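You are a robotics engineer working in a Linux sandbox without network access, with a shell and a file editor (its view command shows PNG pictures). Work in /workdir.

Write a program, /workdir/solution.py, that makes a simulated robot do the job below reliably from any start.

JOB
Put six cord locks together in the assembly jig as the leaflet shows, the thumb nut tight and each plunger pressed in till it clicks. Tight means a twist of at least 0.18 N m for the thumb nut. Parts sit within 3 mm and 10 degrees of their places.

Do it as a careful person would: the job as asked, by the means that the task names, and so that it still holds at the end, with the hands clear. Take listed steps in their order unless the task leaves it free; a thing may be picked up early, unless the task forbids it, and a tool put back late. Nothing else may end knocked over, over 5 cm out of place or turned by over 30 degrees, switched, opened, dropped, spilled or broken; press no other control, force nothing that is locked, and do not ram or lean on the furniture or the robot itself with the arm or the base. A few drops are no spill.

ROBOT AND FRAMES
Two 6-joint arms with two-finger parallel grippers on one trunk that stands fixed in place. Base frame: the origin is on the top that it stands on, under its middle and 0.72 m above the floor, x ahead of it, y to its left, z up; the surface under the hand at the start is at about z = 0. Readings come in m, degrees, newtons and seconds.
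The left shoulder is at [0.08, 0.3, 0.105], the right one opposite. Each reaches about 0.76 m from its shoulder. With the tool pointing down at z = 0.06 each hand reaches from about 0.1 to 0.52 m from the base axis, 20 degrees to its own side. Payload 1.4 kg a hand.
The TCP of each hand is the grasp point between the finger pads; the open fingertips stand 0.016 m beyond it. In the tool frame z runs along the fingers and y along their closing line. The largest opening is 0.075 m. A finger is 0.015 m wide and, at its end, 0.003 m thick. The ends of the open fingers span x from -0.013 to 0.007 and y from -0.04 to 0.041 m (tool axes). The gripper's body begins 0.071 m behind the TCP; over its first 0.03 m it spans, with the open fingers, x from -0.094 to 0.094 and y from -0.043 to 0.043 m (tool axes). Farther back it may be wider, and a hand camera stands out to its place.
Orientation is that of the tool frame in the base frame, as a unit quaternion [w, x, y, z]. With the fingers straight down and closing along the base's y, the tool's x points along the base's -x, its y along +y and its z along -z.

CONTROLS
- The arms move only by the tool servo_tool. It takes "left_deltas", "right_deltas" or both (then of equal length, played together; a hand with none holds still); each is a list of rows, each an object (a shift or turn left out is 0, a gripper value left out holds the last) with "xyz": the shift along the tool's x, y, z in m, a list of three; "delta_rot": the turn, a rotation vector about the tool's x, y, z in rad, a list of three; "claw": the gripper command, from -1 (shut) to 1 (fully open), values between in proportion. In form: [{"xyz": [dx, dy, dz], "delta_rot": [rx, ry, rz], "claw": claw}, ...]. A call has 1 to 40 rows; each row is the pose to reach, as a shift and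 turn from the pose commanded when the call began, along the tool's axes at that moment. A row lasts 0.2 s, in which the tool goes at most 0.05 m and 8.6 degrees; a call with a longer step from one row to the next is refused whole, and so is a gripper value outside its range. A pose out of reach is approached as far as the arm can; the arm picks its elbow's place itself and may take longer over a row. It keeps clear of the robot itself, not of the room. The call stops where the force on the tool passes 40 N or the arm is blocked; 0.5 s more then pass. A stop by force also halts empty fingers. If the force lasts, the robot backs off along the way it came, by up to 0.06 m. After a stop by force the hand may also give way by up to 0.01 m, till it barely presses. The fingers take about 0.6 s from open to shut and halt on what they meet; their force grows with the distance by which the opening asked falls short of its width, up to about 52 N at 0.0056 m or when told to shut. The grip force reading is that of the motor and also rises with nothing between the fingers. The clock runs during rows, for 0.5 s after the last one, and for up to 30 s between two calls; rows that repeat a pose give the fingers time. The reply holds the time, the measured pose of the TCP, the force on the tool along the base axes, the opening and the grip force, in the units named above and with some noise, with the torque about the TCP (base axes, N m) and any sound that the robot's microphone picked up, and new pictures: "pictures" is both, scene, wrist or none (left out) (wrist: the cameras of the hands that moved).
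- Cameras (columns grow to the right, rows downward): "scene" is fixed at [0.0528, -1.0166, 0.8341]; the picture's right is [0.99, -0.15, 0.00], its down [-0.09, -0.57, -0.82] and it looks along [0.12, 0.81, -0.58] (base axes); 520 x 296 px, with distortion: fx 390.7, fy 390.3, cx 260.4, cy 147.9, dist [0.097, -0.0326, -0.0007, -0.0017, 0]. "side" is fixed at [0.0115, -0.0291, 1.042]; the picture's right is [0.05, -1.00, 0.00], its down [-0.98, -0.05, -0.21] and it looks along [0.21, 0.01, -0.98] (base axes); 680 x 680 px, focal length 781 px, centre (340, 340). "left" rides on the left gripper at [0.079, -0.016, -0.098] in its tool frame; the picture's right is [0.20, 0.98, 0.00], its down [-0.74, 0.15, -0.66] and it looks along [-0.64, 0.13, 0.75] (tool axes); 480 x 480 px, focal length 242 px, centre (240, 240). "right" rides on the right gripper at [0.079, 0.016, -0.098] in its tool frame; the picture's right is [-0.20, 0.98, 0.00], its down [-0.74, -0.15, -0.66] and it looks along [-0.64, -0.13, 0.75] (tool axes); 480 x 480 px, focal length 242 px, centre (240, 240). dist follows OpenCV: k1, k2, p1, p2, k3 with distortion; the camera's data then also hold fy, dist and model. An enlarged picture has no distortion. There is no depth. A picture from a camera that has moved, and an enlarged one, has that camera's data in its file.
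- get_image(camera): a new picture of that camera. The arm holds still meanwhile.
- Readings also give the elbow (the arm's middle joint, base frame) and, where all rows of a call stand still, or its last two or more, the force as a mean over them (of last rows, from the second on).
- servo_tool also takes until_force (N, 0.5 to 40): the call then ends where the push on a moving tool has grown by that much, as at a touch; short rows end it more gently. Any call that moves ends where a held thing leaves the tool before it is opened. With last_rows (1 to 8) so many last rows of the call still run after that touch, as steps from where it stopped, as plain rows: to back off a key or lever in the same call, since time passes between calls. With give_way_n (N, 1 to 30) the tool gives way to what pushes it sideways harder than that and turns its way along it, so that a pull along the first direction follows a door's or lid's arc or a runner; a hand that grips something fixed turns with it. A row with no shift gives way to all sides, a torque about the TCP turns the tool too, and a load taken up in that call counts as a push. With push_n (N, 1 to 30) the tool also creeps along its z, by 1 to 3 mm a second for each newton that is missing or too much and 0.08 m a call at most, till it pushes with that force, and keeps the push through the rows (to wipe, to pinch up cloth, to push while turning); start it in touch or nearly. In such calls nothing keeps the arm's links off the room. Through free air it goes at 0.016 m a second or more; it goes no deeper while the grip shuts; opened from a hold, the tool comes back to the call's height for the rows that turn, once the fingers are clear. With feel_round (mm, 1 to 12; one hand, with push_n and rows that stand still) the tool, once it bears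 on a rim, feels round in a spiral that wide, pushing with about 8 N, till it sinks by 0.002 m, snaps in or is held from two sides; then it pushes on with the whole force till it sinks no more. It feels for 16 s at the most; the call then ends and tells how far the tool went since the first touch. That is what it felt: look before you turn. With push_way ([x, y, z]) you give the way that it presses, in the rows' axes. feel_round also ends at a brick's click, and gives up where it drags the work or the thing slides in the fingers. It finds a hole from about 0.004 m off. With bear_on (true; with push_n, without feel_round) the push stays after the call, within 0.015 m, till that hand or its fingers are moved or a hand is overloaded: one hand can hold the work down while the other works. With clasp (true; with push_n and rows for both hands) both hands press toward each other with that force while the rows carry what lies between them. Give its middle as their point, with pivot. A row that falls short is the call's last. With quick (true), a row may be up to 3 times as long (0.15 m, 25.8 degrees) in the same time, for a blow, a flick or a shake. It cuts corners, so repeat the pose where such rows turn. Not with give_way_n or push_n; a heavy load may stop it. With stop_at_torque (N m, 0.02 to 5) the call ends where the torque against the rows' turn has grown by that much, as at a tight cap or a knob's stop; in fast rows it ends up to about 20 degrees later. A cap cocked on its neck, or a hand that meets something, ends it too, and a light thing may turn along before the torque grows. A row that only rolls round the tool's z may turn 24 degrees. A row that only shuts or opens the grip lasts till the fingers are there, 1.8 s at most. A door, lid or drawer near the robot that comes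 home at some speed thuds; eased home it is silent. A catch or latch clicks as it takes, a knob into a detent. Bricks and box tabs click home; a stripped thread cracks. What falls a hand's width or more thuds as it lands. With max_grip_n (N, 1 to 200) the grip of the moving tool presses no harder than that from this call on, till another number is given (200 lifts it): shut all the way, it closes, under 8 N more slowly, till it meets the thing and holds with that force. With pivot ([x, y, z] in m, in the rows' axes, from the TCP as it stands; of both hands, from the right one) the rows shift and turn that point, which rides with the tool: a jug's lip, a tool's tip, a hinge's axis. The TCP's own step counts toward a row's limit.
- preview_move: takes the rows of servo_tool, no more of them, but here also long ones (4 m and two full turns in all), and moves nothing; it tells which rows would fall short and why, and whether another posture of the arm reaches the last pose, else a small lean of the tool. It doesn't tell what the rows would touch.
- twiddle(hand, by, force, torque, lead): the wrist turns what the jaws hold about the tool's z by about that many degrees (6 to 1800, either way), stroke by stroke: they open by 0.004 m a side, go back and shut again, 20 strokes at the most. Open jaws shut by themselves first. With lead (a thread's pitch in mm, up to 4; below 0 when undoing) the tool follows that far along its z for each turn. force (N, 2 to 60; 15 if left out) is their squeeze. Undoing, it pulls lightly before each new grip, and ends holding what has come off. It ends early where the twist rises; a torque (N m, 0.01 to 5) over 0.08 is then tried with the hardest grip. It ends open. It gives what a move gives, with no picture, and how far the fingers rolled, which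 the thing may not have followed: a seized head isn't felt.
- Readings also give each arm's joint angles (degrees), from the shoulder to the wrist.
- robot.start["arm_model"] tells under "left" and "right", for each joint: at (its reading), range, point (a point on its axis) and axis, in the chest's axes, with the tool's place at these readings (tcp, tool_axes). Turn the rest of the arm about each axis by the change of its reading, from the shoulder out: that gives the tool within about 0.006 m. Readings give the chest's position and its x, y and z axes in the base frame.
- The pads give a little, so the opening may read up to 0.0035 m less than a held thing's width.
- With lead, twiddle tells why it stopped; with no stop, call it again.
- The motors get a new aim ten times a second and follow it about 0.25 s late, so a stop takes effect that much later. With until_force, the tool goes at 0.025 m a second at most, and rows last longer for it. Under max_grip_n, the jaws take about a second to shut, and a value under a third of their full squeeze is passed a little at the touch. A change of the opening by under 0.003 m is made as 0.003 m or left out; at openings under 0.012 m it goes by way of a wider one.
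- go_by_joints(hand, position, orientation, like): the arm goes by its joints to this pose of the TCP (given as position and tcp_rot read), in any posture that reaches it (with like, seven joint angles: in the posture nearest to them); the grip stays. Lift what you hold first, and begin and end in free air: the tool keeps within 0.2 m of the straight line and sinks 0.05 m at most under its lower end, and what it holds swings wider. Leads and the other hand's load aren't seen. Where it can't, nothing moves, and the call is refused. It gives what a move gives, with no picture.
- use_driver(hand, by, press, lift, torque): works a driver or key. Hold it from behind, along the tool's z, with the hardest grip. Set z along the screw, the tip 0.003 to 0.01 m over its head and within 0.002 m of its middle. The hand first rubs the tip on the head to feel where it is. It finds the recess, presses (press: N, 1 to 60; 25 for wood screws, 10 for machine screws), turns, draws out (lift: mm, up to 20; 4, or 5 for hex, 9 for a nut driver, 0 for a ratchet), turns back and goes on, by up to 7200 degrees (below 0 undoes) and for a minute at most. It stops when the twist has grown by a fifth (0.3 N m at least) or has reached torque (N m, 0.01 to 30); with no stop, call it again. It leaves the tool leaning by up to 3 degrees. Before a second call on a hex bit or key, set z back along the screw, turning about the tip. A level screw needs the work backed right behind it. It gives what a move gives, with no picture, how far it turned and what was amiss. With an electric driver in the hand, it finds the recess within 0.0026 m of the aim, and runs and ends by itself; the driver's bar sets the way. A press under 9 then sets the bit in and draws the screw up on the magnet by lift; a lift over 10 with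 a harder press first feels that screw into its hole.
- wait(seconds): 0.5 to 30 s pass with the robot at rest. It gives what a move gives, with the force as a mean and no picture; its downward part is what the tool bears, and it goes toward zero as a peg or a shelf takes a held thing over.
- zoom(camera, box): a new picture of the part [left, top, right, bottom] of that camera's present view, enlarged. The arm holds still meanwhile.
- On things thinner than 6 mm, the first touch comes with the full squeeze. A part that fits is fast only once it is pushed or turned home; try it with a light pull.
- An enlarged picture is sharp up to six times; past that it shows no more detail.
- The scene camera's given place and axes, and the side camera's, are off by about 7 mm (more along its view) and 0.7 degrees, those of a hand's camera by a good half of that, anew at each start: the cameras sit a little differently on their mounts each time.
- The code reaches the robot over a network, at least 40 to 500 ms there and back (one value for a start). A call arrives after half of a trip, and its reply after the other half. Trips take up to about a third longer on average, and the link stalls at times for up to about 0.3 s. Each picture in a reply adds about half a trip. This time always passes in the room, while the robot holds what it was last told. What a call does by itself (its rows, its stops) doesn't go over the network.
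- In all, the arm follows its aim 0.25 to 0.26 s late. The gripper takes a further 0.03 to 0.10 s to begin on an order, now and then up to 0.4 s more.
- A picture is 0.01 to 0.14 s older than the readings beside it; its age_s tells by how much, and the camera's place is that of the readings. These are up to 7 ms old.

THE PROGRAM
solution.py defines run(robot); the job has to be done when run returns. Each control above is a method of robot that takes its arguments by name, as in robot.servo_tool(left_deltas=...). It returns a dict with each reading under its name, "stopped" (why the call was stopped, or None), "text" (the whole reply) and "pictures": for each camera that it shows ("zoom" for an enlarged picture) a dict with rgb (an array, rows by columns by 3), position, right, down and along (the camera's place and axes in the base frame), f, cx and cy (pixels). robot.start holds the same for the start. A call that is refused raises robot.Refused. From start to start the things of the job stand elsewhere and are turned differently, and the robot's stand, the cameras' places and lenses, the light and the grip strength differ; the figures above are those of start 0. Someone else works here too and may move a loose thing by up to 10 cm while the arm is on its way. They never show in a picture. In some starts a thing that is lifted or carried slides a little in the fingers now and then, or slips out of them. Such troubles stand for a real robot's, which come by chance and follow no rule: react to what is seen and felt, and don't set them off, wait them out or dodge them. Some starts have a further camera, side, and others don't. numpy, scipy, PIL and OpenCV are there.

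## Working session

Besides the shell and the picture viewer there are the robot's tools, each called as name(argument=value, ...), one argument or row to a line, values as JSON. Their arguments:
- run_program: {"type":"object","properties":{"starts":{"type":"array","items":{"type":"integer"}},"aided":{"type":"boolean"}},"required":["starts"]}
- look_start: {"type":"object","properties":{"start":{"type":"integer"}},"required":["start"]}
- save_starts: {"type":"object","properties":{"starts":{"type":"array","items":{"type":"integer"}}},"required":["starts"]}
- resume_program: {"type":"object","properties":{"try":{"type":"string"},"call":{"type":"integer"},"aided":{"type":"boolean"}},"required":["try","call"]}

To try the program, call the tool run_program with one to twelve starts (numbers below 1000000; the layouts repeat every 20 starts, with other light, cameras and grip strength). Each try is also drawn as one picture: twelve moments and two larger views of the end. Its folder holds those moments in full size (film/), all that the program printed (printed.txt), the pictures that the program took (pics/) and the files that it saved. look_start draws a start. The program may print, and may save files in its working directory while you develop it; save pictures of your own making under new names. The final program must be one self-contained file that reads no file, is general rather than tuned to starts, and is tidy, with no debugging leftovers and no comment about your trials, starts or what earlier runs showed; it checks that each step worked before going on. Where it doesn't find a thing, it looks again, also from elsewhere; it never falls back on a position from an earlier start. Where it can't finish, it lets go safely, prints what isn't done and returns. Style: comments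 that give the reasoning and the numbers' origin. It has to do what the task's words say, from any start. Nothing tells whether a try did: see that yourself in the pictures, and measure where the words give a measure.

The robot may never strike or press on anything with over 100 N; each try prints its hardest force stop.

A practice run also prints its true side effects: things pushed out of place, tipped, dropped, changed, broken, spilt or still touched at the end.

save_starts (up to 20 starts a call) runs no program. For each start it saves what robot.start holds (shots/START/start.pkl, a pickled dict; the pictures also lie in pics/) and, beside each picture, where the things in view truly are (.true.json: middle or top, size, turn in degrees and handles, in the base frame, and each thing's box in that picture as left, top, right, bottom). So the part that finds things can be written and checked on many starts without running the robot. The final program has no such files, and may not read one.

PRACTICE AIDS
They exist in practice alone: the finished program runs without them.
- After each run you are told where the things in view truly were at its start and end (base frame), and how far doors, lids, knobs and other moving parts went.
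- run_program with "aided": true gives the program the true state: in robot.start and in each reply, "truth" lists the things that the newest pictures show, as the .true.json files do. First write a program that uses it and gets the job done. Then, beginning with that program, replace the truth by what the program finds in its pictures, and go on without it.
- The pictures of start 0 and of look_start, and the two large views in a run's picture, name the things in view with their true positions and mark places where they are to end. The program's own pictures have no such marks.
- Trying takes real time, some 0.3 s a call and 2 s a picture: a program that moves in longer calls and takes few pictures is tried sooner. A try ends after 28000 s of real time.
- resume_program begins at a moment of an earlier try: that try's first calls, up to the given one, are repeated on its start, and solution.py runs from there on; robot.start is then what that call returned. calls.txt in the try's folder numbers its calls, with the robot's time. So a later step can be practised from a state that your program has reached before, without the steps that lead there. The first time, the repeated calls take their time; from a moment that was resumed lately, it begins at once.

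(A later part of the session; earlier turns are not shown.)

```bash
cd /workdir && cat src/a_head.py src/b_geometry.py src/c_body.py src/d_arm.py
```

```text
"""Puts six ball cord locks together in the assembly jig, in the order of the leaflet:
balls, keeper bar, thumb nut, springs, plungers.

Lengths are in mm and angles in rad; metres appear only in calls to the robot. A pose is a
4 x 4 matrix, and most functions take whole stacks of them. The bench top is z = 0.
"""
import itertools
import re
from collections import namedtuple
from contextlib import suppress
from functools import cache

import cv2
import numpy as np
from scipy.ndimage import gaussian_filter1d
from scipy.spatial.transform import Rotation

DEG = np.pi / 180
X, Y, Z = np.eye(3)
# ---------------------------------------------------------------------------------------------
# Geometry
# ---------------------------------------------------------------------------------------------

def pose(rotation=np.eye(3), place=(0, 0, 0)):
    place = np.asarray(place, float)
    result = np.zeros(np.broadcast_shapes(rotation.shape[:-2], place.shape[:-1]) + (4, 4))
    result[..., :3, :3], result[..., :3, 3], result[..., 3, 3] = rotation, place, 1
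    return result


def shift(place):
    return pose(place=place)


def turn(axis, angle, through=(0, 0, 0)):
    """A turn about a unit axis through a point (Rodrigues' formula)."""
    cross = np.cross(np.eye(3), axis)
    angle = np.asarray(angle, float)[..., None, None]
    rotation = np.eye(3) + np.sin(angle) * cross + (1 - np.cos(angle)) * (cross @ cross)
    return pose(rotation, through - rotation @ np.asarray(through, float))


def nudge(six):
    """The pose given by a rotation vector and a shift."""
    return pose(Rotation.from_rotvec(six[..., :3]).as_matrix(), six[..., 3:])


def flat(x, y, yaw, z=0):
    return shift(np.stack(np.broadcast_arrays(x, y, z), -1)) @ turn(Z, yaw)


def inverse(poses):
    back = np.swapaxes(poses[..., :3, :3], -1, -2)
    return pose(back, -(back @ poses[..., :3, 3:])[..., 0])


def origin(poses):
    return poses[..., :3, 3]


def carry(poses, points):
    return np.atleast_2d(points) @ np.swapaxes(poses[..., :3, :3], -1, -2) + poses[..., None, :3, 3]


def rotation_vector(poses):
    return Rotation.from_matrix(poses[..., :3, :3]).as_rotvec()


def yaw_of(poses):
    return np.arctan2(poses[..., 1, 0], poses[..., 0, 0])


def tilt_of(poses):
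    return np.arccos(np.clip(poses[..., 2, 2], -1, 1))


def length(vectors):
    return np.sqrt(np.einsum('...i,...i', vectors, vectors))


def unit(vectors):
    return vectors / np.maximum(length(vectors), 1e-12)[..., None]


def grid(*axes):
    """All combinations of the values, one flat array for each axis."""
    return [a.ravel() for a in np.meshgrid(*axes, indexing='ij')]


def between(first, last, count):
    """So many even steps of a straight move; the first pose is left out."""
    share = np.arange(1, count + 1)[:, None] / count
    change = inverse(first) @ last
    return first @ nudge(share * np.r_[rotation_vector(change), origin(change)])


# The arm with all joints at zero, seen from its foot (from robot.start["arm_model"]): yaw, three
# pitch joints, the wrist's side swing and the roll. The limits lie 2 degrees inside the ranges,
# but the shoulder leans back only half way: nothing looks behind the robot.
SIDE = {'left': 1, 'right': -1}
JOINT_AXES = np.array([Z, Y, Y, Y, X, Z])
JOINT_POINTS = np.array([[0, 0, 0], [20, 0, 105], [20, 0, 369],
                         [265, 0, 429], [265, 0, 355], [265, 0, 355.]])
TOOL_DOWN = pose(np.diag([-1., 1, -1]))
TOOL_AT_ZERO = shift([221, 0, 188.75]) @ TOOL_DOWN
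LOWEST = np.array([-148, -44, -88, -178, -88, -118]) * DEG
HIGHEST = np.array([148, 118, 85, -2, 88, 118]) * DEG


def link_poses(joints):
    """How each of the six links has moved from its place at zero."""
    turns = [turn(axis, joints[..., k], JOINT_POINTS[k]) for k, axis in enumerate(JOINT_AXES)]
    return list(itertools.accumulate(turns, np.matmul))


def forward(joints):
    return link_poses(joints)[-1] @ TOOL_AT_ZERO


def backward(tools):
    """Joint angles (elbow up) for tool poses seen from the arm's foot; NaN where out of reach."""
    wrist = carry(tools @ inverse(TOOL_AT_ZERO), JOINT_POINTS[4])[..., 0, :]
    yaw = np.arctan2(wrist[..., 1], wrist[..., 0])
    rest = turn(Z, -yaw) @ tools @ TOOL_DOWN
    pitch = np.arctan2(rest[..., 0, 2], rest[..., 2, 2])
    swing = -np.arcsin(np.clip(rest[..., 1, 2], -1, 1))
    roll = np.arctan2(rest[..., 1, 0], rest[..., 1, 1])
    upper, fore, drop = np.diff(JOINT_POINTS[1:5], axis=0)
    out = length(wrist[..., :2]) - JOINT_POINTS[1, 0] - drop[2] * np.sin(pitch)
    up = wrist[..., 2] - JOINT_POINTS[1, 2] - drop[2] * np.cos(pitch)
    a, b = length(upper), length(fore)
    cosine = (out ** 2 + up ** 2 - a * a - b * b) / (2 * a * b)
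    bend = np.arccos(np.where(abs(cosine) <= 1, cosine, np.nan))
    shoulder = np.arctan2(out, up) - np.arctan2(b * np.sin(bend), a + b * np.cos(bend))
    elbow = bend - np.arctan2(fore[0], fore[2])
    return np.stack([yaw, shoulder, elbow, pitch - shoulder - elbow, swing, roll], -1)


def joint_room(joints):
    """How far the nearest joint is from its limit, or the elbow from straight (at -76 degrees).
    A wall can stand 195 mm beside an arm, so its bulky elbow leans out by 110 mm at most."""
    room = np.minimum(joints - LOWEST, HIGHEST - joints).min(-1)
    lean = (264 * np.sin(-joints[..., 1]) - 20) * abs(np.sin(joints[..., 0]))
    return np.nan_to_num(np.min([room, (joints[..., 2] + 76 * DEG) / 5, (110 - lean) / 264], 0), nan=-1)
# ---------------------------------------------------------------------------------------------
# The robot's shape, as balls (x, y, z, radius) that were laid over enlarged pictures of it
# ---------------------------------------------------------------------------------------------

TIP = 16            # the fingertips stand this far beyond the TCP
TIP_HALF = 6.5      # half the width of a finger's end
WIDEST = 75


def beads(first, last, radius):
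    """A row of overlapping balls."""
    count = int(length(np.subtract(last, first)) / max(1.3 * radius, 2.5)) + 2
    return np.c_[np.linspace(first, last, count), np.full(count, radius)]


def moved(poses, balls):
    centres = carry(poses, balls[:, :3])
    return np.concatenate([centres, np.broadcast_to(balls[:, 3:], centres.shape[:-1] + (1,))], -1)


def separation(some, others):
    """The narrowest gap between two sets of balls."""
    apart = length(some[..., :, None, :3] - others[..., None, :, :3])
    return (apart - some[..., :, None, 3] - others[..., None, :, 3]).min((-1, -2))


def finger_shape():
    """A wedge: straight on the camera's side, slanting at 43 degrees to a heel on the other."""
    rows = []
    for back in (1.4, 3.5, 6, 9, 12, 16, 20, 25, 31, 38, 47, 56, 66):
        radius = np.interp(back, [0, 23, 66], [1.4, 3.3, 13])
        heel = -TIP_HALF - back * np.tan(43 * DEG) + 1.37 * radius
        rows.append(beads([TIP_HALF - radius, radius, TIP - back], [heel, radius, TIP - back],
                          radius))
    return np.vstack(rows + [beads([-95, 6, -54], [-95, 18, -54], 6)])


FINGER = finger_shape()
UPPER_ARM = np.vstack([beads([0, 0, 0], [0, 0, 45], 48), beads([20, 0, 105], [20, 0, 369], 42)])
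FOREARM = beads([45, 0, 415], [265, 0, 429], 40)
WRIST = beads([265, 0, 355], [312, 0, 355], 40)


def fingers(gap):
    one = FINGER + [0, gap / 2, 0, 0]
    return np.vstack([one, one * [1, -1, 1, 1]])


def palm():
    slides = [beads([x, -32, -70], [x, 32, -70], 21) for x in (-80, -56, -32, -8)]
    return np.vstack(slides + [beads([-44, 0, -105], [-44, 0, -166], 35)])


def camera_stalk(side):
    return np.vstack([beads([-10, 0, -115], [70, -15 * side, -112], 9), [88, -17 * side, -108, 21]])
# ---------------------------------------------------------------------------------------------
# One arm: where it truly is, how it moves, what its camera sees
# ---------------------------------------------------------------------------------------------

class Trouble(Exception):
    """A step did not work; the caller looks again and has another go."""


# What separates the true arm from its readings, as expected values and spreads. In order: the
# foot's tilt and shift, the joints' zeros, their sag per N m of the arm's own weight, the fingers'
# shift from the wrist, and the camera's tilt and shift on its mount.
FOOT, ZEROS, SAG, HAND, MOUNT = slice(0, 6), slice(6, 12), slice(12, 18), slice(18, 21), slice(21, 27)
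USUAL_ERRORS = np.r_[np.zeros(12), np.array([0, .045, .04, .5, 1.2, 0]) * DEG, np.zeros(9)]
ERROR_SPREAD = np.r_[[DEG] * 3, [3] * 3, np.array([.5, .6, .6, 2.5, 2.5, 2.5]) * DEG,
                     np.array([.01, .035, .06, .35, .7, .01]) * DEG, [1.5] * 3, [DEG] * 3, 4, 4, 8]
YAW_PLAY = .14 * DEG    # the first joint's backlash either way, which no reading shows
# Rough masses (kg) and their places for links 2 to 6; the sag figures take up their scale.
LINK_MASSES = [(1.47, [20, 0, 237]), (.98, [140, 0, 420]), (.47, [300, 0, 375]),
               (.4, [265, 0, 350]), (.6, [265, 0, 270])]
PARKED = np.array([8, -20, 15, -15, 0, 0]) * DEG
FOCAL, PICTURE = 242.1, 480


def weight_torques(joints):
    links = link_poses(joints)
    torques, load, moment = np.zeros_like(joints), 0, 0
    for k in range(5, 0, -1):
        mass, place = LINK_MASSES[k - 1]
        load, moment = load + mass, moment + mass * carry(links[k], place)[..., 0, :]
        lever = moment - load * carry(links[k], JOINT_POINTS[k])[..., 0, :]
        axis = links[k][..., :3, :3] @ JOINT_AXES[k]
        torques[..., k] = 9.81e-3 * (axis[..., 1] * lever[..., 0] - axis[..., 0] * lever[..., 1])
    return torques


class Arm:
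    def __init__(self, robot, hand):
        self.robot, self.hand, self.side = robot, hand, SIDE[hand]
        s = self.side
        self.mirror = np.array([s, 1, 1, 1, s, s])
        self.foot = shift([60, 300 * s, 0])
        axes = [[.2029 * s, -.7386, -.6429], [.9792, .153 * s, .1332 * s], [0, -.6566, .7543]]
        self.given_mount = pose(Rotation.from_matrix(axes).as_matrix(), [78.5, -16.2 * s, -98.5])
        self.errors = USUAL_ERRORS.copy()
        self.refused = []
        self.note(robot.start)
        self.aim = self.read    # where the last command would bring a free hand, as read

    # -- true poses from readings, and back --

    def tool_at(self, joints, errors=None):
        errors = self.errors if errors is None else errors
        true = joints + errors[ZEROS] + errors[SAG] * weight_torques(joints)
        return self.foot @ nudge(errors[FOOT]) @ forward(true) @ shift(errors[HAND])

    def joints_for(self, tools):
        foot, hand = self.foot @ nudge(self.errors[FOOT]), shift(self.errors[HAND])
        true = backward(inverse(foot) @ tools @ inverse(hand)) - self.errors[ZEROS]
        return true - self.errors[SAG] * weight_torques(true)

    def mount(self, errors=None):
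        return self.given_mount @ nudge((self.errors if errors is None else errors)[MOUNT])

    @property
    def tool(self):
        return self.tool_at(self.joints)

    def note(self, reply):
        self.reply = reply
        w, x, y, z = reply[self.hand + '_tcp_rot']
        self.read = pose(Rotation.from_quat([x, y, z, w]).as_matrix(),
                         np.array(reply[self.hand + '_position']) * 1000)
        self.joints = backward(inverse(self.foot) @ self.read)
        self.gap = reply[self.hand + '_finger_gap'] * 1000

    # -- moving --

    def rows(self, path):
        steps = inverse(self.aim) @ self.foot @ forward(path)
        return [{'xyz': (origin(step) / 1000).tolist(), 'delta_rot': spin.tolist()}
                for step, spin in zip(steps, rotation_vector(steps))]

    def servo(self, rows, **options):
        try:
            self.note(self.robot.servo_tool(**{self.hand + '_deltas': rows}, **options))
        except self.robot.Refused as refusal:
            raise Trouble(f'a move was refused: {refusal}') from refusal

    def send(self, path, gap=None, **options):
        """Plays rows of joint angles. The aim follows the command, touching or not."""
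        rows = self.rows(path)
        if gap is not None:
            rows[-1]['claw'] = 2 * gap / WIDEST - 1
        self.servo(rows, **options)
        self.aim = self.read if self.reply['stopped'] else self.foot @ forward(path[-1])

    def allows(self, path):
        """Near its own body the robot has the last word; what it turns down is remembered."""
        if body_room(self, path).min() > SURELY_CLEAR:
            return True
        path = path[::-(len(path) // 40 + 1)][::-1]
        answer = self.robot.preview_move(**{self.hand + '_deltas': self.rows(path)})['text']
        if short := re.search(r'fall short: row (\d+)', answer):
            self.refused.append(path[int(short[1]) - 1])
        return not short

    def allows_posture(self, joints):
        parked = PARKED * self.mirror
        return body_room(self, joints[None])[0] > SURELY_CLEAR or self.allows(
            np.vstack([np.linspace(self.joints, parked, 9)[1:], np.linspace(parked, joints, 25)[1:]]))

    def follow(self, path, gap=None, **options):
        """Goes through free air. Calls are kept short, so that none turns by half a turn."""
        pieces = np.array_split(path, (len(path) + 19) // 20)
        for piece in pieces:
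            self.send(piece, **(dict(options, gap=gap) if piece is pieces[-1] else {}))
            missed = length(origin(self.aim) - origin(self.read))
            self.aim = self.read
            if self.reply['stopped'] or missed > 12:
                raise Trouble(f"the {self.hand} arm didn't arrive: {self.reply['stopped']}")

    def reach(self, tool, gap=None, step=12, **options):
        """A short straight move. It goes by the difference from the reading, so that it also takes
        out what the soft joints have left undone."""
        change = inverse(self.tool) @ tool
        count = 1 + int(max(length(origin(change)) / step, length(rotation_vector(change)) / (6 * DEG)))
        path = self.joints_for(between(self.tool, tool, count))
        if joint_room(path).min() < -DEG or not self.allows(path):
            raise Trouble(f"the {self.hand} arm can't get there")
        self.follow(path, gap, **options)

    def close_in(self, tool, attempt):
        """Each new aim scatters the hand by half a millimetre, so later corrections go part way."""
        self.reach(between(self.tool, tool, min(attempt + 1, 2))[0])

    def settle(self, tool, within):
        for attempt in range(5):
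            if length(origin(self.tool) - origin(tool)) > within:
                self.close_in(tool, attempt)

    def set_fingers(self, gap, squeeze=200):
        self.servo([{'claw': 2 * gap / WIDEST - 1}], max_grip_n=squeeze)

    def view(self, box=None):
        """A new picture, or an enlarged part of one."""
        if box is None:
            return View(self, self.robot.get_image(camera=self.hand)['pictures'][self.hand])
        return View(self, self.robot.zoom(camera=self.hand, box=box)['pictures']['zoom'])

    def close_up(self, point, across=0):
        """An enlarged picture (six times at most) that shows so many mm around a point."""
        x, y, z = carry(inverse(self.tool @ self.mount()), point)[0]
        size = int(np.clip(across * FOCAL * length(np.array([x, y, z])) / z ** 2, PICTURE / 6, PICTURE))
        left, top = np.clip(FOCAL * np.array([x, y]) / z + (PICTURE - size) / 2, 0, PICTURE - size)
        return self.view(box=[int(left), int(top), int(left) + size, int(top) + size])


def joint_steps(first, last):
    """Rows from one posture to another, eased at both ends and within 50 mm and 8.6 degrees."""
    tools = forward(np.linspace(first, last, 13))
    shifted = length(np.diff(origin(tools), axis=0)).max() / 45
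    turned = length(rotation_vector(inverse(tools[:-1]) @ tools[1:])).max() / (7.8 * DEG)
    speeds = np.r_[.2, .5, np.ones(int(12 * max(shifted, turned))), .5, .2, .05]
    return first + np.cumsum(speeds)[:, None] / speeds.sum() * (last - first)
```

```bash
cd /workdir && cat src/e_view.py src/f_calib.py
```

```text
# ---------------------------------------------------------------------------------------------
# Pictures
# ---------------------------------------------------------------------------------------------

BENCH_TINT = np.array([-.24, -.13])     # log(red / green), log(blue / green) of the green mat


def smooth(image, sigma):
    return cv2.GaussianBlur(image.astype(np.float32), (0, 0), sigma)


def ramp(values, none, full):
    return np.clip((values - none) / (full - none), 0, 1)


def disc(radius):
    return cv2.getStructuringElement(cv2.MORPH_ELLIPSE, (2 * int(radius) + 1,) * 2)


def sample(image, pixels, border=cv2.BORDER_CONSTANT):
    """The image's values at any array of (column, row); zero outside it."""
    count = pixels.size // 2
    table = np.zeros((count // 512 + 1, 512, 2), np.float32)    # remap wants a small picture
    table.reshape(-1, 2)[:count] = np.clip(pixels.reshape(-1, 2), -9, 9000)
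    values = cv2.remap(np.asarray(image, np.float32), table, None, cv2.INTER_LINEAR, borderMode=border)
    return values.reshape((-1,) + image.shape[2:])[:count].reshape(pixels.shape[:-1] + image.shape[2:])


def steepest_rise(image, pixels, normals, reach):
    """Along each normal, within reach: how far off the image rises fastest, and how fast."""
    offsets = np.arange(-reach - 2.5, reach + 2.6, .5)
    profiles = sample(image, pixels[:, None] + normals[:, None] * offsets[:, None])
    slopes = 2 * gaussian_filter1d(profiles, 1.5, order=1, axis=1)[:, 4:-4]
    best = slopes[:, 1:-1].argmax(1) + 1
    before, peak, after = (slopes[np.arange(len(best)), best + k] for k in (-1, 0, 1))
    summit = np.clip(.25 * (before - after) / np.minimum(before - 2 * peak + after, -1e-9), -.5, .5)
    return offsets[4 + best] + summit, peak * (peak >= np.maximum(before, after))


def solve(misfits, start, expected, spread, rounds=3):
    """Least squares with a prior. Misfits come in units of their noise; large ones count less."""
    steps = np.diag(spread) * 1e-3
    misfit = misfits(start)
    slopes = np.array([misfits(start + step) - misfit for step in steps]).T / 1e-3
    change = np.zeros(len(start))
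    for _ in range(rounds):
        weighted = slopes.T / (1 + (misfit + slopes @ change) ** 2 / 4)
        change = -np.linalg.solve(weighted @ slopes + np.eye(len(start)),
                                  weighted @ misfit + (start - expected) / spread)
    return start + change * spread


class View:
    """A picture of a hand camera, with the posture in which it was taken."""

    def __init__(self, arm, picture):
        self.arm, self.gap = arm, arm.gap
        self.rgb = np.ascontiguousarray(picture['rgb'], np.uint8)
        self.focal, self.centre = picture['f'], np.array([picture['cx'], picture['cy']]) - .5
        axes = Rotation.from_matrix(np.c_[picture['right'], picture['down'], picture['along']])
        given = pose(axes.as_matrix(), np.array(picture['position']) * 1000)
        self.joints = backward(inverse(arm.foot) @ given @ inverse(arm.given_mount))
        self.place()

    def place(self, yaw_play=0):
        self.tool = self.arm.tool_at(self.joints + np.r_[yaw_play, np.zeros(5)])
        self.camera = self.tool @ self.arm.mount()

    def pixels(self, points):
        seen = (points - origin(self.camera)) @ self.camera[:3, :3]
        return self.focal * seen[..., :2] / np.maximum(seen[..., 2:], 5) + self.centre

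    def scale(self, points):
        """Pixels per mm at these points."""
        return self.focal / np.maximum((points - origin(self.camera)) @ self.camera[:3, 2], 5)

    def normals(self, points, tangents):
        """In the picture: to the right of the way along an edge, outward for anticlockwise rims."""
        along = unit(self.pixels(points + tangents * .1) - self.pixels(points))
        return np.stack([-along[..., 1], along[..., 0]], -1)

    def open_part(self, margin):
        """1 where the picture shows the room, 0 within so many mm of the camera's own hand."""
        mask = np.zeros(self.rgb.shape[:2], np.uint8)
        mask[3:-3, 3:-3] = 1
        balls = np.vstack([fingers(self.gap), palm() + [0, 0, 0, 2]])
        centres = carry(self.tool, balls[:, :3])
        sight = unit(centres - origin(self.camera))
        across = unit(np.cross(sight, self.camera[:3, 0]))
        angles = np.arange(12)[:, None, None] * 30 * DEG
        rims = np.cos(angles) * across + np.sin(angles) * np.cross(sight, across)
        for outline in self.pixels(centres + rims * (balls[:, 3:] + margin)).swapaxes(0, 1):
            cv2.fillConvexPoly(mask, outline.round().astype(np.int32), 0)
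        return mask

    def tints(self, sigma=.7):
        """Redness, blueness and brightness, all as logarithms and relative to the bench mat."""
        logs = np.log(smooth(self.rgb, sigma) + np.float32([3.9, 5, 4.4]))   # black counts as mat
        tints = np.dstack([logs[..., ::2] - logs[..., 1:2], logs[..., 1]])
        few = tints[::4, ::4].reshape(-1, 3)
        bench = few[(abs(few[:, :2] - BENCH_TINT) < .125).all(1) & (few[:, 2] > np.log(40))]
        usual = np.median(bench, 0) if len(bench) > 200 else np.r_[BENCH_TINT, np.log(100)]
        return cv2.split(tints - usual.astype(np.float32))
# ---------------------------------------------------------------------------------------------
# Calibration: the arms' errors and the places of the jig and the two trays, solved together
# ---------------------------------------------------------------------------------------------

# Width, length and height of what is fixed to the bench, measured in pictures from all sides.
FIXTURES = {'jig': (52, 280, 16), 'ball tray': (44, 224, 9), 'plunger tray': (76, 216, 8)}
# The middle of what a hand's camera sees of the last 1.2 mm of each open finger.
TIP_MARKS = {side: np.array([5.4, side * (WIDEST / 2 + 1.4), 15.3]) for side in (1, -1)}
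# The part of the bench that is mapped: all that the arms can reach.
MAP_CORNER, MAP_SIZE = np.array([-30, -560]), np.array([660, 1120])


@cache
def map_points(cell, height):
    x, y = np.meshgrid(*(np.arange(0, size, cell, np.float32) for size in MAP_SIZE))
    return np.dstack([x + MAP_CORNER[0], y + MAP_CORNER[1], np.full_like(x, height)])


def paleness(view):
    """Near 1 on the aluminium jig and the cream trays, which are redder than the mat and bright."""
    red, blue, light = view.tints(1)
    return ramp(red, .08, .18) * ramp(red, .6, .45) * ramp(light, -.45, -.2)


def creaminess(view):
    """Tells the trays (red exceeds blue by 0.23) from the jig (by 0.09)."""
    red, blue, _ = view.tints(1)
    return ramp(red - blue, .12, .18)


def greenness(view):
    """Near 1 on the mat, in light or shade."""
    red, blue, _ = view.tints()
    return ramp(np.hypot(red, blue), .16, .08)


def blueness(view):
    """Near 1 on the keeper bar."""
    red, blue, _ = view.tints()
    return ramp(blue, .3, .45) * ramp(red, -.15, -.3)


def top_view(views, images, cell, height):
    """The mean of the images as seen from straight above; near views count more."""
    points = map_points(cell, height)
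    total = weights = 1e-9
    for view, image in zip(views, images):
        pixels = view.pixels(points)
        weight = sample(view.open_part(3), pixels) * (250 / length(points - origin(view.camera))) ** 4
        total, weights = total + weight * sample(image, pixels), weights + weight
    return (total / (weights + .01)).astype(np.float32)


def best_rectangle(thing, ground, cell, width, long):
    """Where two top views best show a rectangle with ground on every side: (score, x, y, yaw)."""
    side = int(length(MAP_SIZE) / cell)
    across, along = (2 * round(size / cell / 2 - .5) + 1 for size in (width, long))
    found = []
    for yaw in np.arange(-90, 90, 1.5) * DEG:
        frame = flat(*(MAP_SIZE / 2 / cell), yaw) @ shift([-side / 2, -side / 2, 0])
        inside, around = (cv2.warpAffine(plan, frame[:2, [0, 1, 3]], (side, side),
                                         flags=cv2.WARP_INVERSE_MAP | cv2.INTER_LINEAR)
                          for plan in (thing, ground))
        scores = cv2.blur(inside, (across, along)) ** 2
        for axis, size, strip in ((1, across, (3, along)), (0, along, (across, 3))):
            beside = .25 + .75 * cv2.blur(around, strip)
            scores *= np.sqrt(np.roll(beside, size // 2 + 2, axis) * np.roll(beside, -(size // 2) - 2, axis))
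        _, score, _, at = cv2.minMaxLoc(scores)
        found.append((score, *(MAP_CORNER + cell * carry(frame, [*at, 0])[0, :2]), yaw))
    return max(found)


def top_rim(width, long, height, spacing=6):
    """Points round a block's top, with the way along the rim at each."""
    corners = np.array([[1, -1], [1, 1], [-1, 1], [-1, -1], [1, -1]]) * [width / 2, long / 2]
    points, tangents = [], []
    for first, last in zip(corners, corners[1:]):
        along = unit(last - first)
        count = max(int(length(last - first) / spacing), 14)
        points.append(np.c_[np.linspace(first + 4 * along, last - 4 * along, count), [height] * count])
        tangents.append(np.tile(np.r_[along, 0], (count, 1)))
    return np.vstack(points), np.vstack(tangents)


def tip_direction(close_ups, side):
    """The direction (camera frame) to an open fingertip's mark. In close-ups from several postures
    the grey finger stays put, and what lies behind it is mostly the green mat."""
    view = close_ups[0]
    green = np.percentile([each.rgb @ [-1., 1, 0] for each in close_ups], 70, axis=0)
    green = window = cv2.normalize(smooth(green, 1), None, 0, 255, cv2.NORM_MINMAX, cv2.CV_8U)
    ends = view.pixels(carry(view.tool, [[6, side * 39, TIP - 5], [6, side * 39, TIP]]))
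    outward = unit(ends[1] - ends[0])
    for _ in range(2):      # the second threshold is taken from right around the tip
        grey = green < cv2.threshold(window, 0, 1, cv2.THRESH_OTSU)[0]
        _, labels, stats, _ = cv2.connectedComponentsWithStats(grey.astype(np.uint8))
        finger = np.argwhere(labels == 1 + stats[1:, cv2.CC_STAT_AREA].argmax())[:, ::-1]
        mark = finger[finger @ outward > (finger @ outward).max() - 12].mean(0)
        window = cv2.getRectSubPix(green, (60, 60), tuple(mark - 15 * outward))
    return (mark - view.centre) / view.focal


class Calibration:
    def __init__(self, arms, views, close_ups):
        self.arms, self.views = arms, views
        self.tips = {(arm, side): tip_direction(some, side) for (arm, side), some in close_ups.items()}
        self.places = None      # x, y and yaw of each fixture
        self.blooms = np.zeros(len(arms))   # how far bright things spread in each camera (pixels)

    @property
    def fixtures(self):
        return dict(zip(FIXTURES, flat(*self.places.T)))

    def find_fixtures(self, pale):
        """Rough places from top views. Each tray fits over the other in part, so they are sought
        in both orders, with the first one wiped out."""
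        views, points = self.views, map_points(4, 0)
        cream = top_view(views, (image * creaminess(view) for view, image in zip(views, pale)), 4, 10)
        grey = top_view(views, pale, 4, 10) - cream
        ground = top_view(views, map(greenness, views), 4, 5)

        def find(*trays):
            found, left = {'jig': best_rectangle(grey, ground, 4, *FIXTURES['jig'][:2])}, cream.copy()
            for name in trays:
                size = np.array(FIXTURES[name][:2])
                found[name] = best_rectangle(left, 1 - cream - grey, 4, *size)
                local = carry(inverse(flat(*found[name][1:])), points)
                left[(abs(local[..., :2]) < size / 2 + 6).all(-1)] = 0
            return np.array([found[name] for name in FIXTURES])

        best = max(find('ball tray', 'plunger tray'), find('plunger tray', 'ball tray'),
                   key=lambda rows: rows[:, 0].prod())
        note('fixtures', 0, best[:, 0])
        if best[:, 0].min() < .1:
            raise Trouble("the jig or a tray isn't to be seen")
        self.places = best[:, 1:]

    def match_rims(self, view, pale, reach):
        """Rows of: fixture, point on it (3), where its edge is seen (2), the edge's normal (2)."""
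        rows, clear = [], view.open_part(1 + reach / 3)
        for k, (size, place) in enumerate(zip(FIXTURES.values(), self.fixtures.values())):
            local, tangents = top_rim(*size)
            points = carry(place, local)
            pixels, normals = view.pixels(points), view.normals(points, tangents @ place[:3, :3].T)
            if reach > 4:
                offsets, rise = steepest_rise(-smooth(pale, reach / 8), pixels, normals, reach)
                good = rise > .8 / (reach + 8)
            else:
                offsets, rise = steepest_rise(-view.rgb[..., 0].astype('f'), pixels, normals, reach)
                # The foot of a side wall that shows only narrowly would blur into the rim.
                wall = ((view.pixels(points * [1, 1, 0]) - pixels) * normals).sum(1)
                good = (rise > 5) & ((wall < 0) | (wall > reach + 2))
            seen = pixels + offsets[:, None] * normals
            good &= (sample(clear, seen) == 1) & (sample(pale, seen - 3 * normals) > .5)
            good &= length(points - origin(view.camera)) < 450
            rows.append(np.c_[np.full(len(local), k), local, seen, normals][good])
        return np.vstack(rows)

    def adjust(self, matches, noise):
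        """One step of the joint fit. Returns the edges' median misfit in pixels."""
        views, rows = self.views, np.vstack(matches)
        owner = np.repeat(np.arange(len(views)), [len(m) for m in matches])
        hand = np.array([self.arms.index(view.arm) for view in views])
        joints = np.array([view.joints for view in views])
        cuts = np.cumsum([len(USUAL_ERRORS)] * 2 + [self.places.size, 2])

        def misfits(unknowns):
            *errors, places, blooms, plays = np.split(unknowns, cuts)
            cameras, marks = np.zeros((len(views), 4, 4)), []
            for k, arm in enumerate(self.arms):
                mount, own = arm.mount(errors[k]), hand == k
                cameras[own] = arm.tool_at((joints + np.outer(plays, np.eye(6)[0]))[own], errors[k]) @ mount
                for side, mark in TIP_MARKS.items():
                    x, y, z = carry(inverse(mount), mark)[0]
                    marks += list((np.array([x, y]) / z - self.tips[arm, side]) * FOCAL)
            relative = inverse(cameras)[:, None] @ flat(*places.reshape(-1, 3).T)
            relative = relative[owner, rows[:, 0].astype(int)]
            seen = np.einsum('nij,nj->ni', relative[:, :3, :3], rows[:, 1:4]) + origin(relative)
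            pixels = FOCAL * seen[:, :2] / seen[:, 2:] + (PICTURE - 1) / 2
            edges = ((pixels - rows[:, 4:6]) * rows[:, 6:8]).sum(1) + blooms[hand[owner]]
            return np.r_[edges, np.tile(marks, 30)] / noise     # a close-up is worth many edges

        rest = np.r_[self.places.ravel(), self.blooms, np.zeros(len(views))]
        unknowns = solve(misfits, np.r_[self.arms[0].errors, self.arms[1].errors, rest],
                         np.r_[USUAL_ERRORS, USUAL_ERRORS, rest],
                         np.r_[ERROR_SPREAD, ERROR_SPREAD, [50, 50, .3] * len(FIXTURES), .3, .3,
                               np.full(len(views), YAW_PLAY)], rounds=5)
        self.arms[0].errors, self.arms[1].errors, places, self.blooms, plays = np.split(unknowns, cuts)
        self.places = places.reshape(-1, 3)
        for view, play in zip(views, plays):
            view.place(play)
        return np.median(abs(misfits(unknowns))) * noise

    def fit(self):
        """Matches the fixtures' rims in all views, first loosely and then ever more tightly."""
        pale = [paleness(view) for view in self.views]
        reaches = (3, 2)
        if self.places is None:
            self.find_fixtures(pale)
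            reaches = (24, 16, 8, 4, 2, 2)
        for reach in reaches:
            matches = [self.match_rims(view, image, reach) for view, image in zip(self.views, pale)]
            misfit = self.adjust(matches, reach / 6)
        rows = np.vstack(matches)
        halves = np.array(list(FIXTURES.values()))[rows[:, 0].astype(int), :2] / 2
        _, per_side = np.unique(np.c_[rows[:, 0], np.trunc(rows[:, 1:3] / halves) + 1], axis=0, return_counts=True)
        note('sides', misfit, per_side)
        if misfit > .3 or (per_side >= 6).sum() < 4 * len(FIXTURES):
            raise Trouble("the pictures don't agree on where the jig and the trays are")
        return misfit

    def locate(self, view):
        """Sets a whole picture right by the fixtures' rims in it, and returns that correction."""
        pale, camera, places = paleness(view), view.camera, flat(*self.places.T)
        pivot, change = shift(carry(view.tool, TIP * Z)[0]), np.zeros(7)

        def correction(seven):
            return turn(Z, seven[6], origin(view.arm.foot)) @ pivot @ nudge(seven[:6]) @ inverse(pivot)

        for reach in (4, 3, 2):
            rows = self.match_rims(view, pale, reach)
            points = carry(places[rows[:, 0].astype(int)], rows[:, None, 1:4])[:, 0]

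            def misfits(seven):
                view.camera = correction(seven) @ camera
                off = ((view.pixels(points) - rows[:, 4:6]) * rows[:, 6:8]).sum(1)
                return (off + self.blooms[self.arms.index(view.arm)]) / (reach / 6)

            change = solve(misfits, change, np.zeros(7), np.r_[[.2 * DEG] * 3, [.5] * 3, YAW_PLAY])
            view.camera = correction(change) @ camera
        return correction(change)
```

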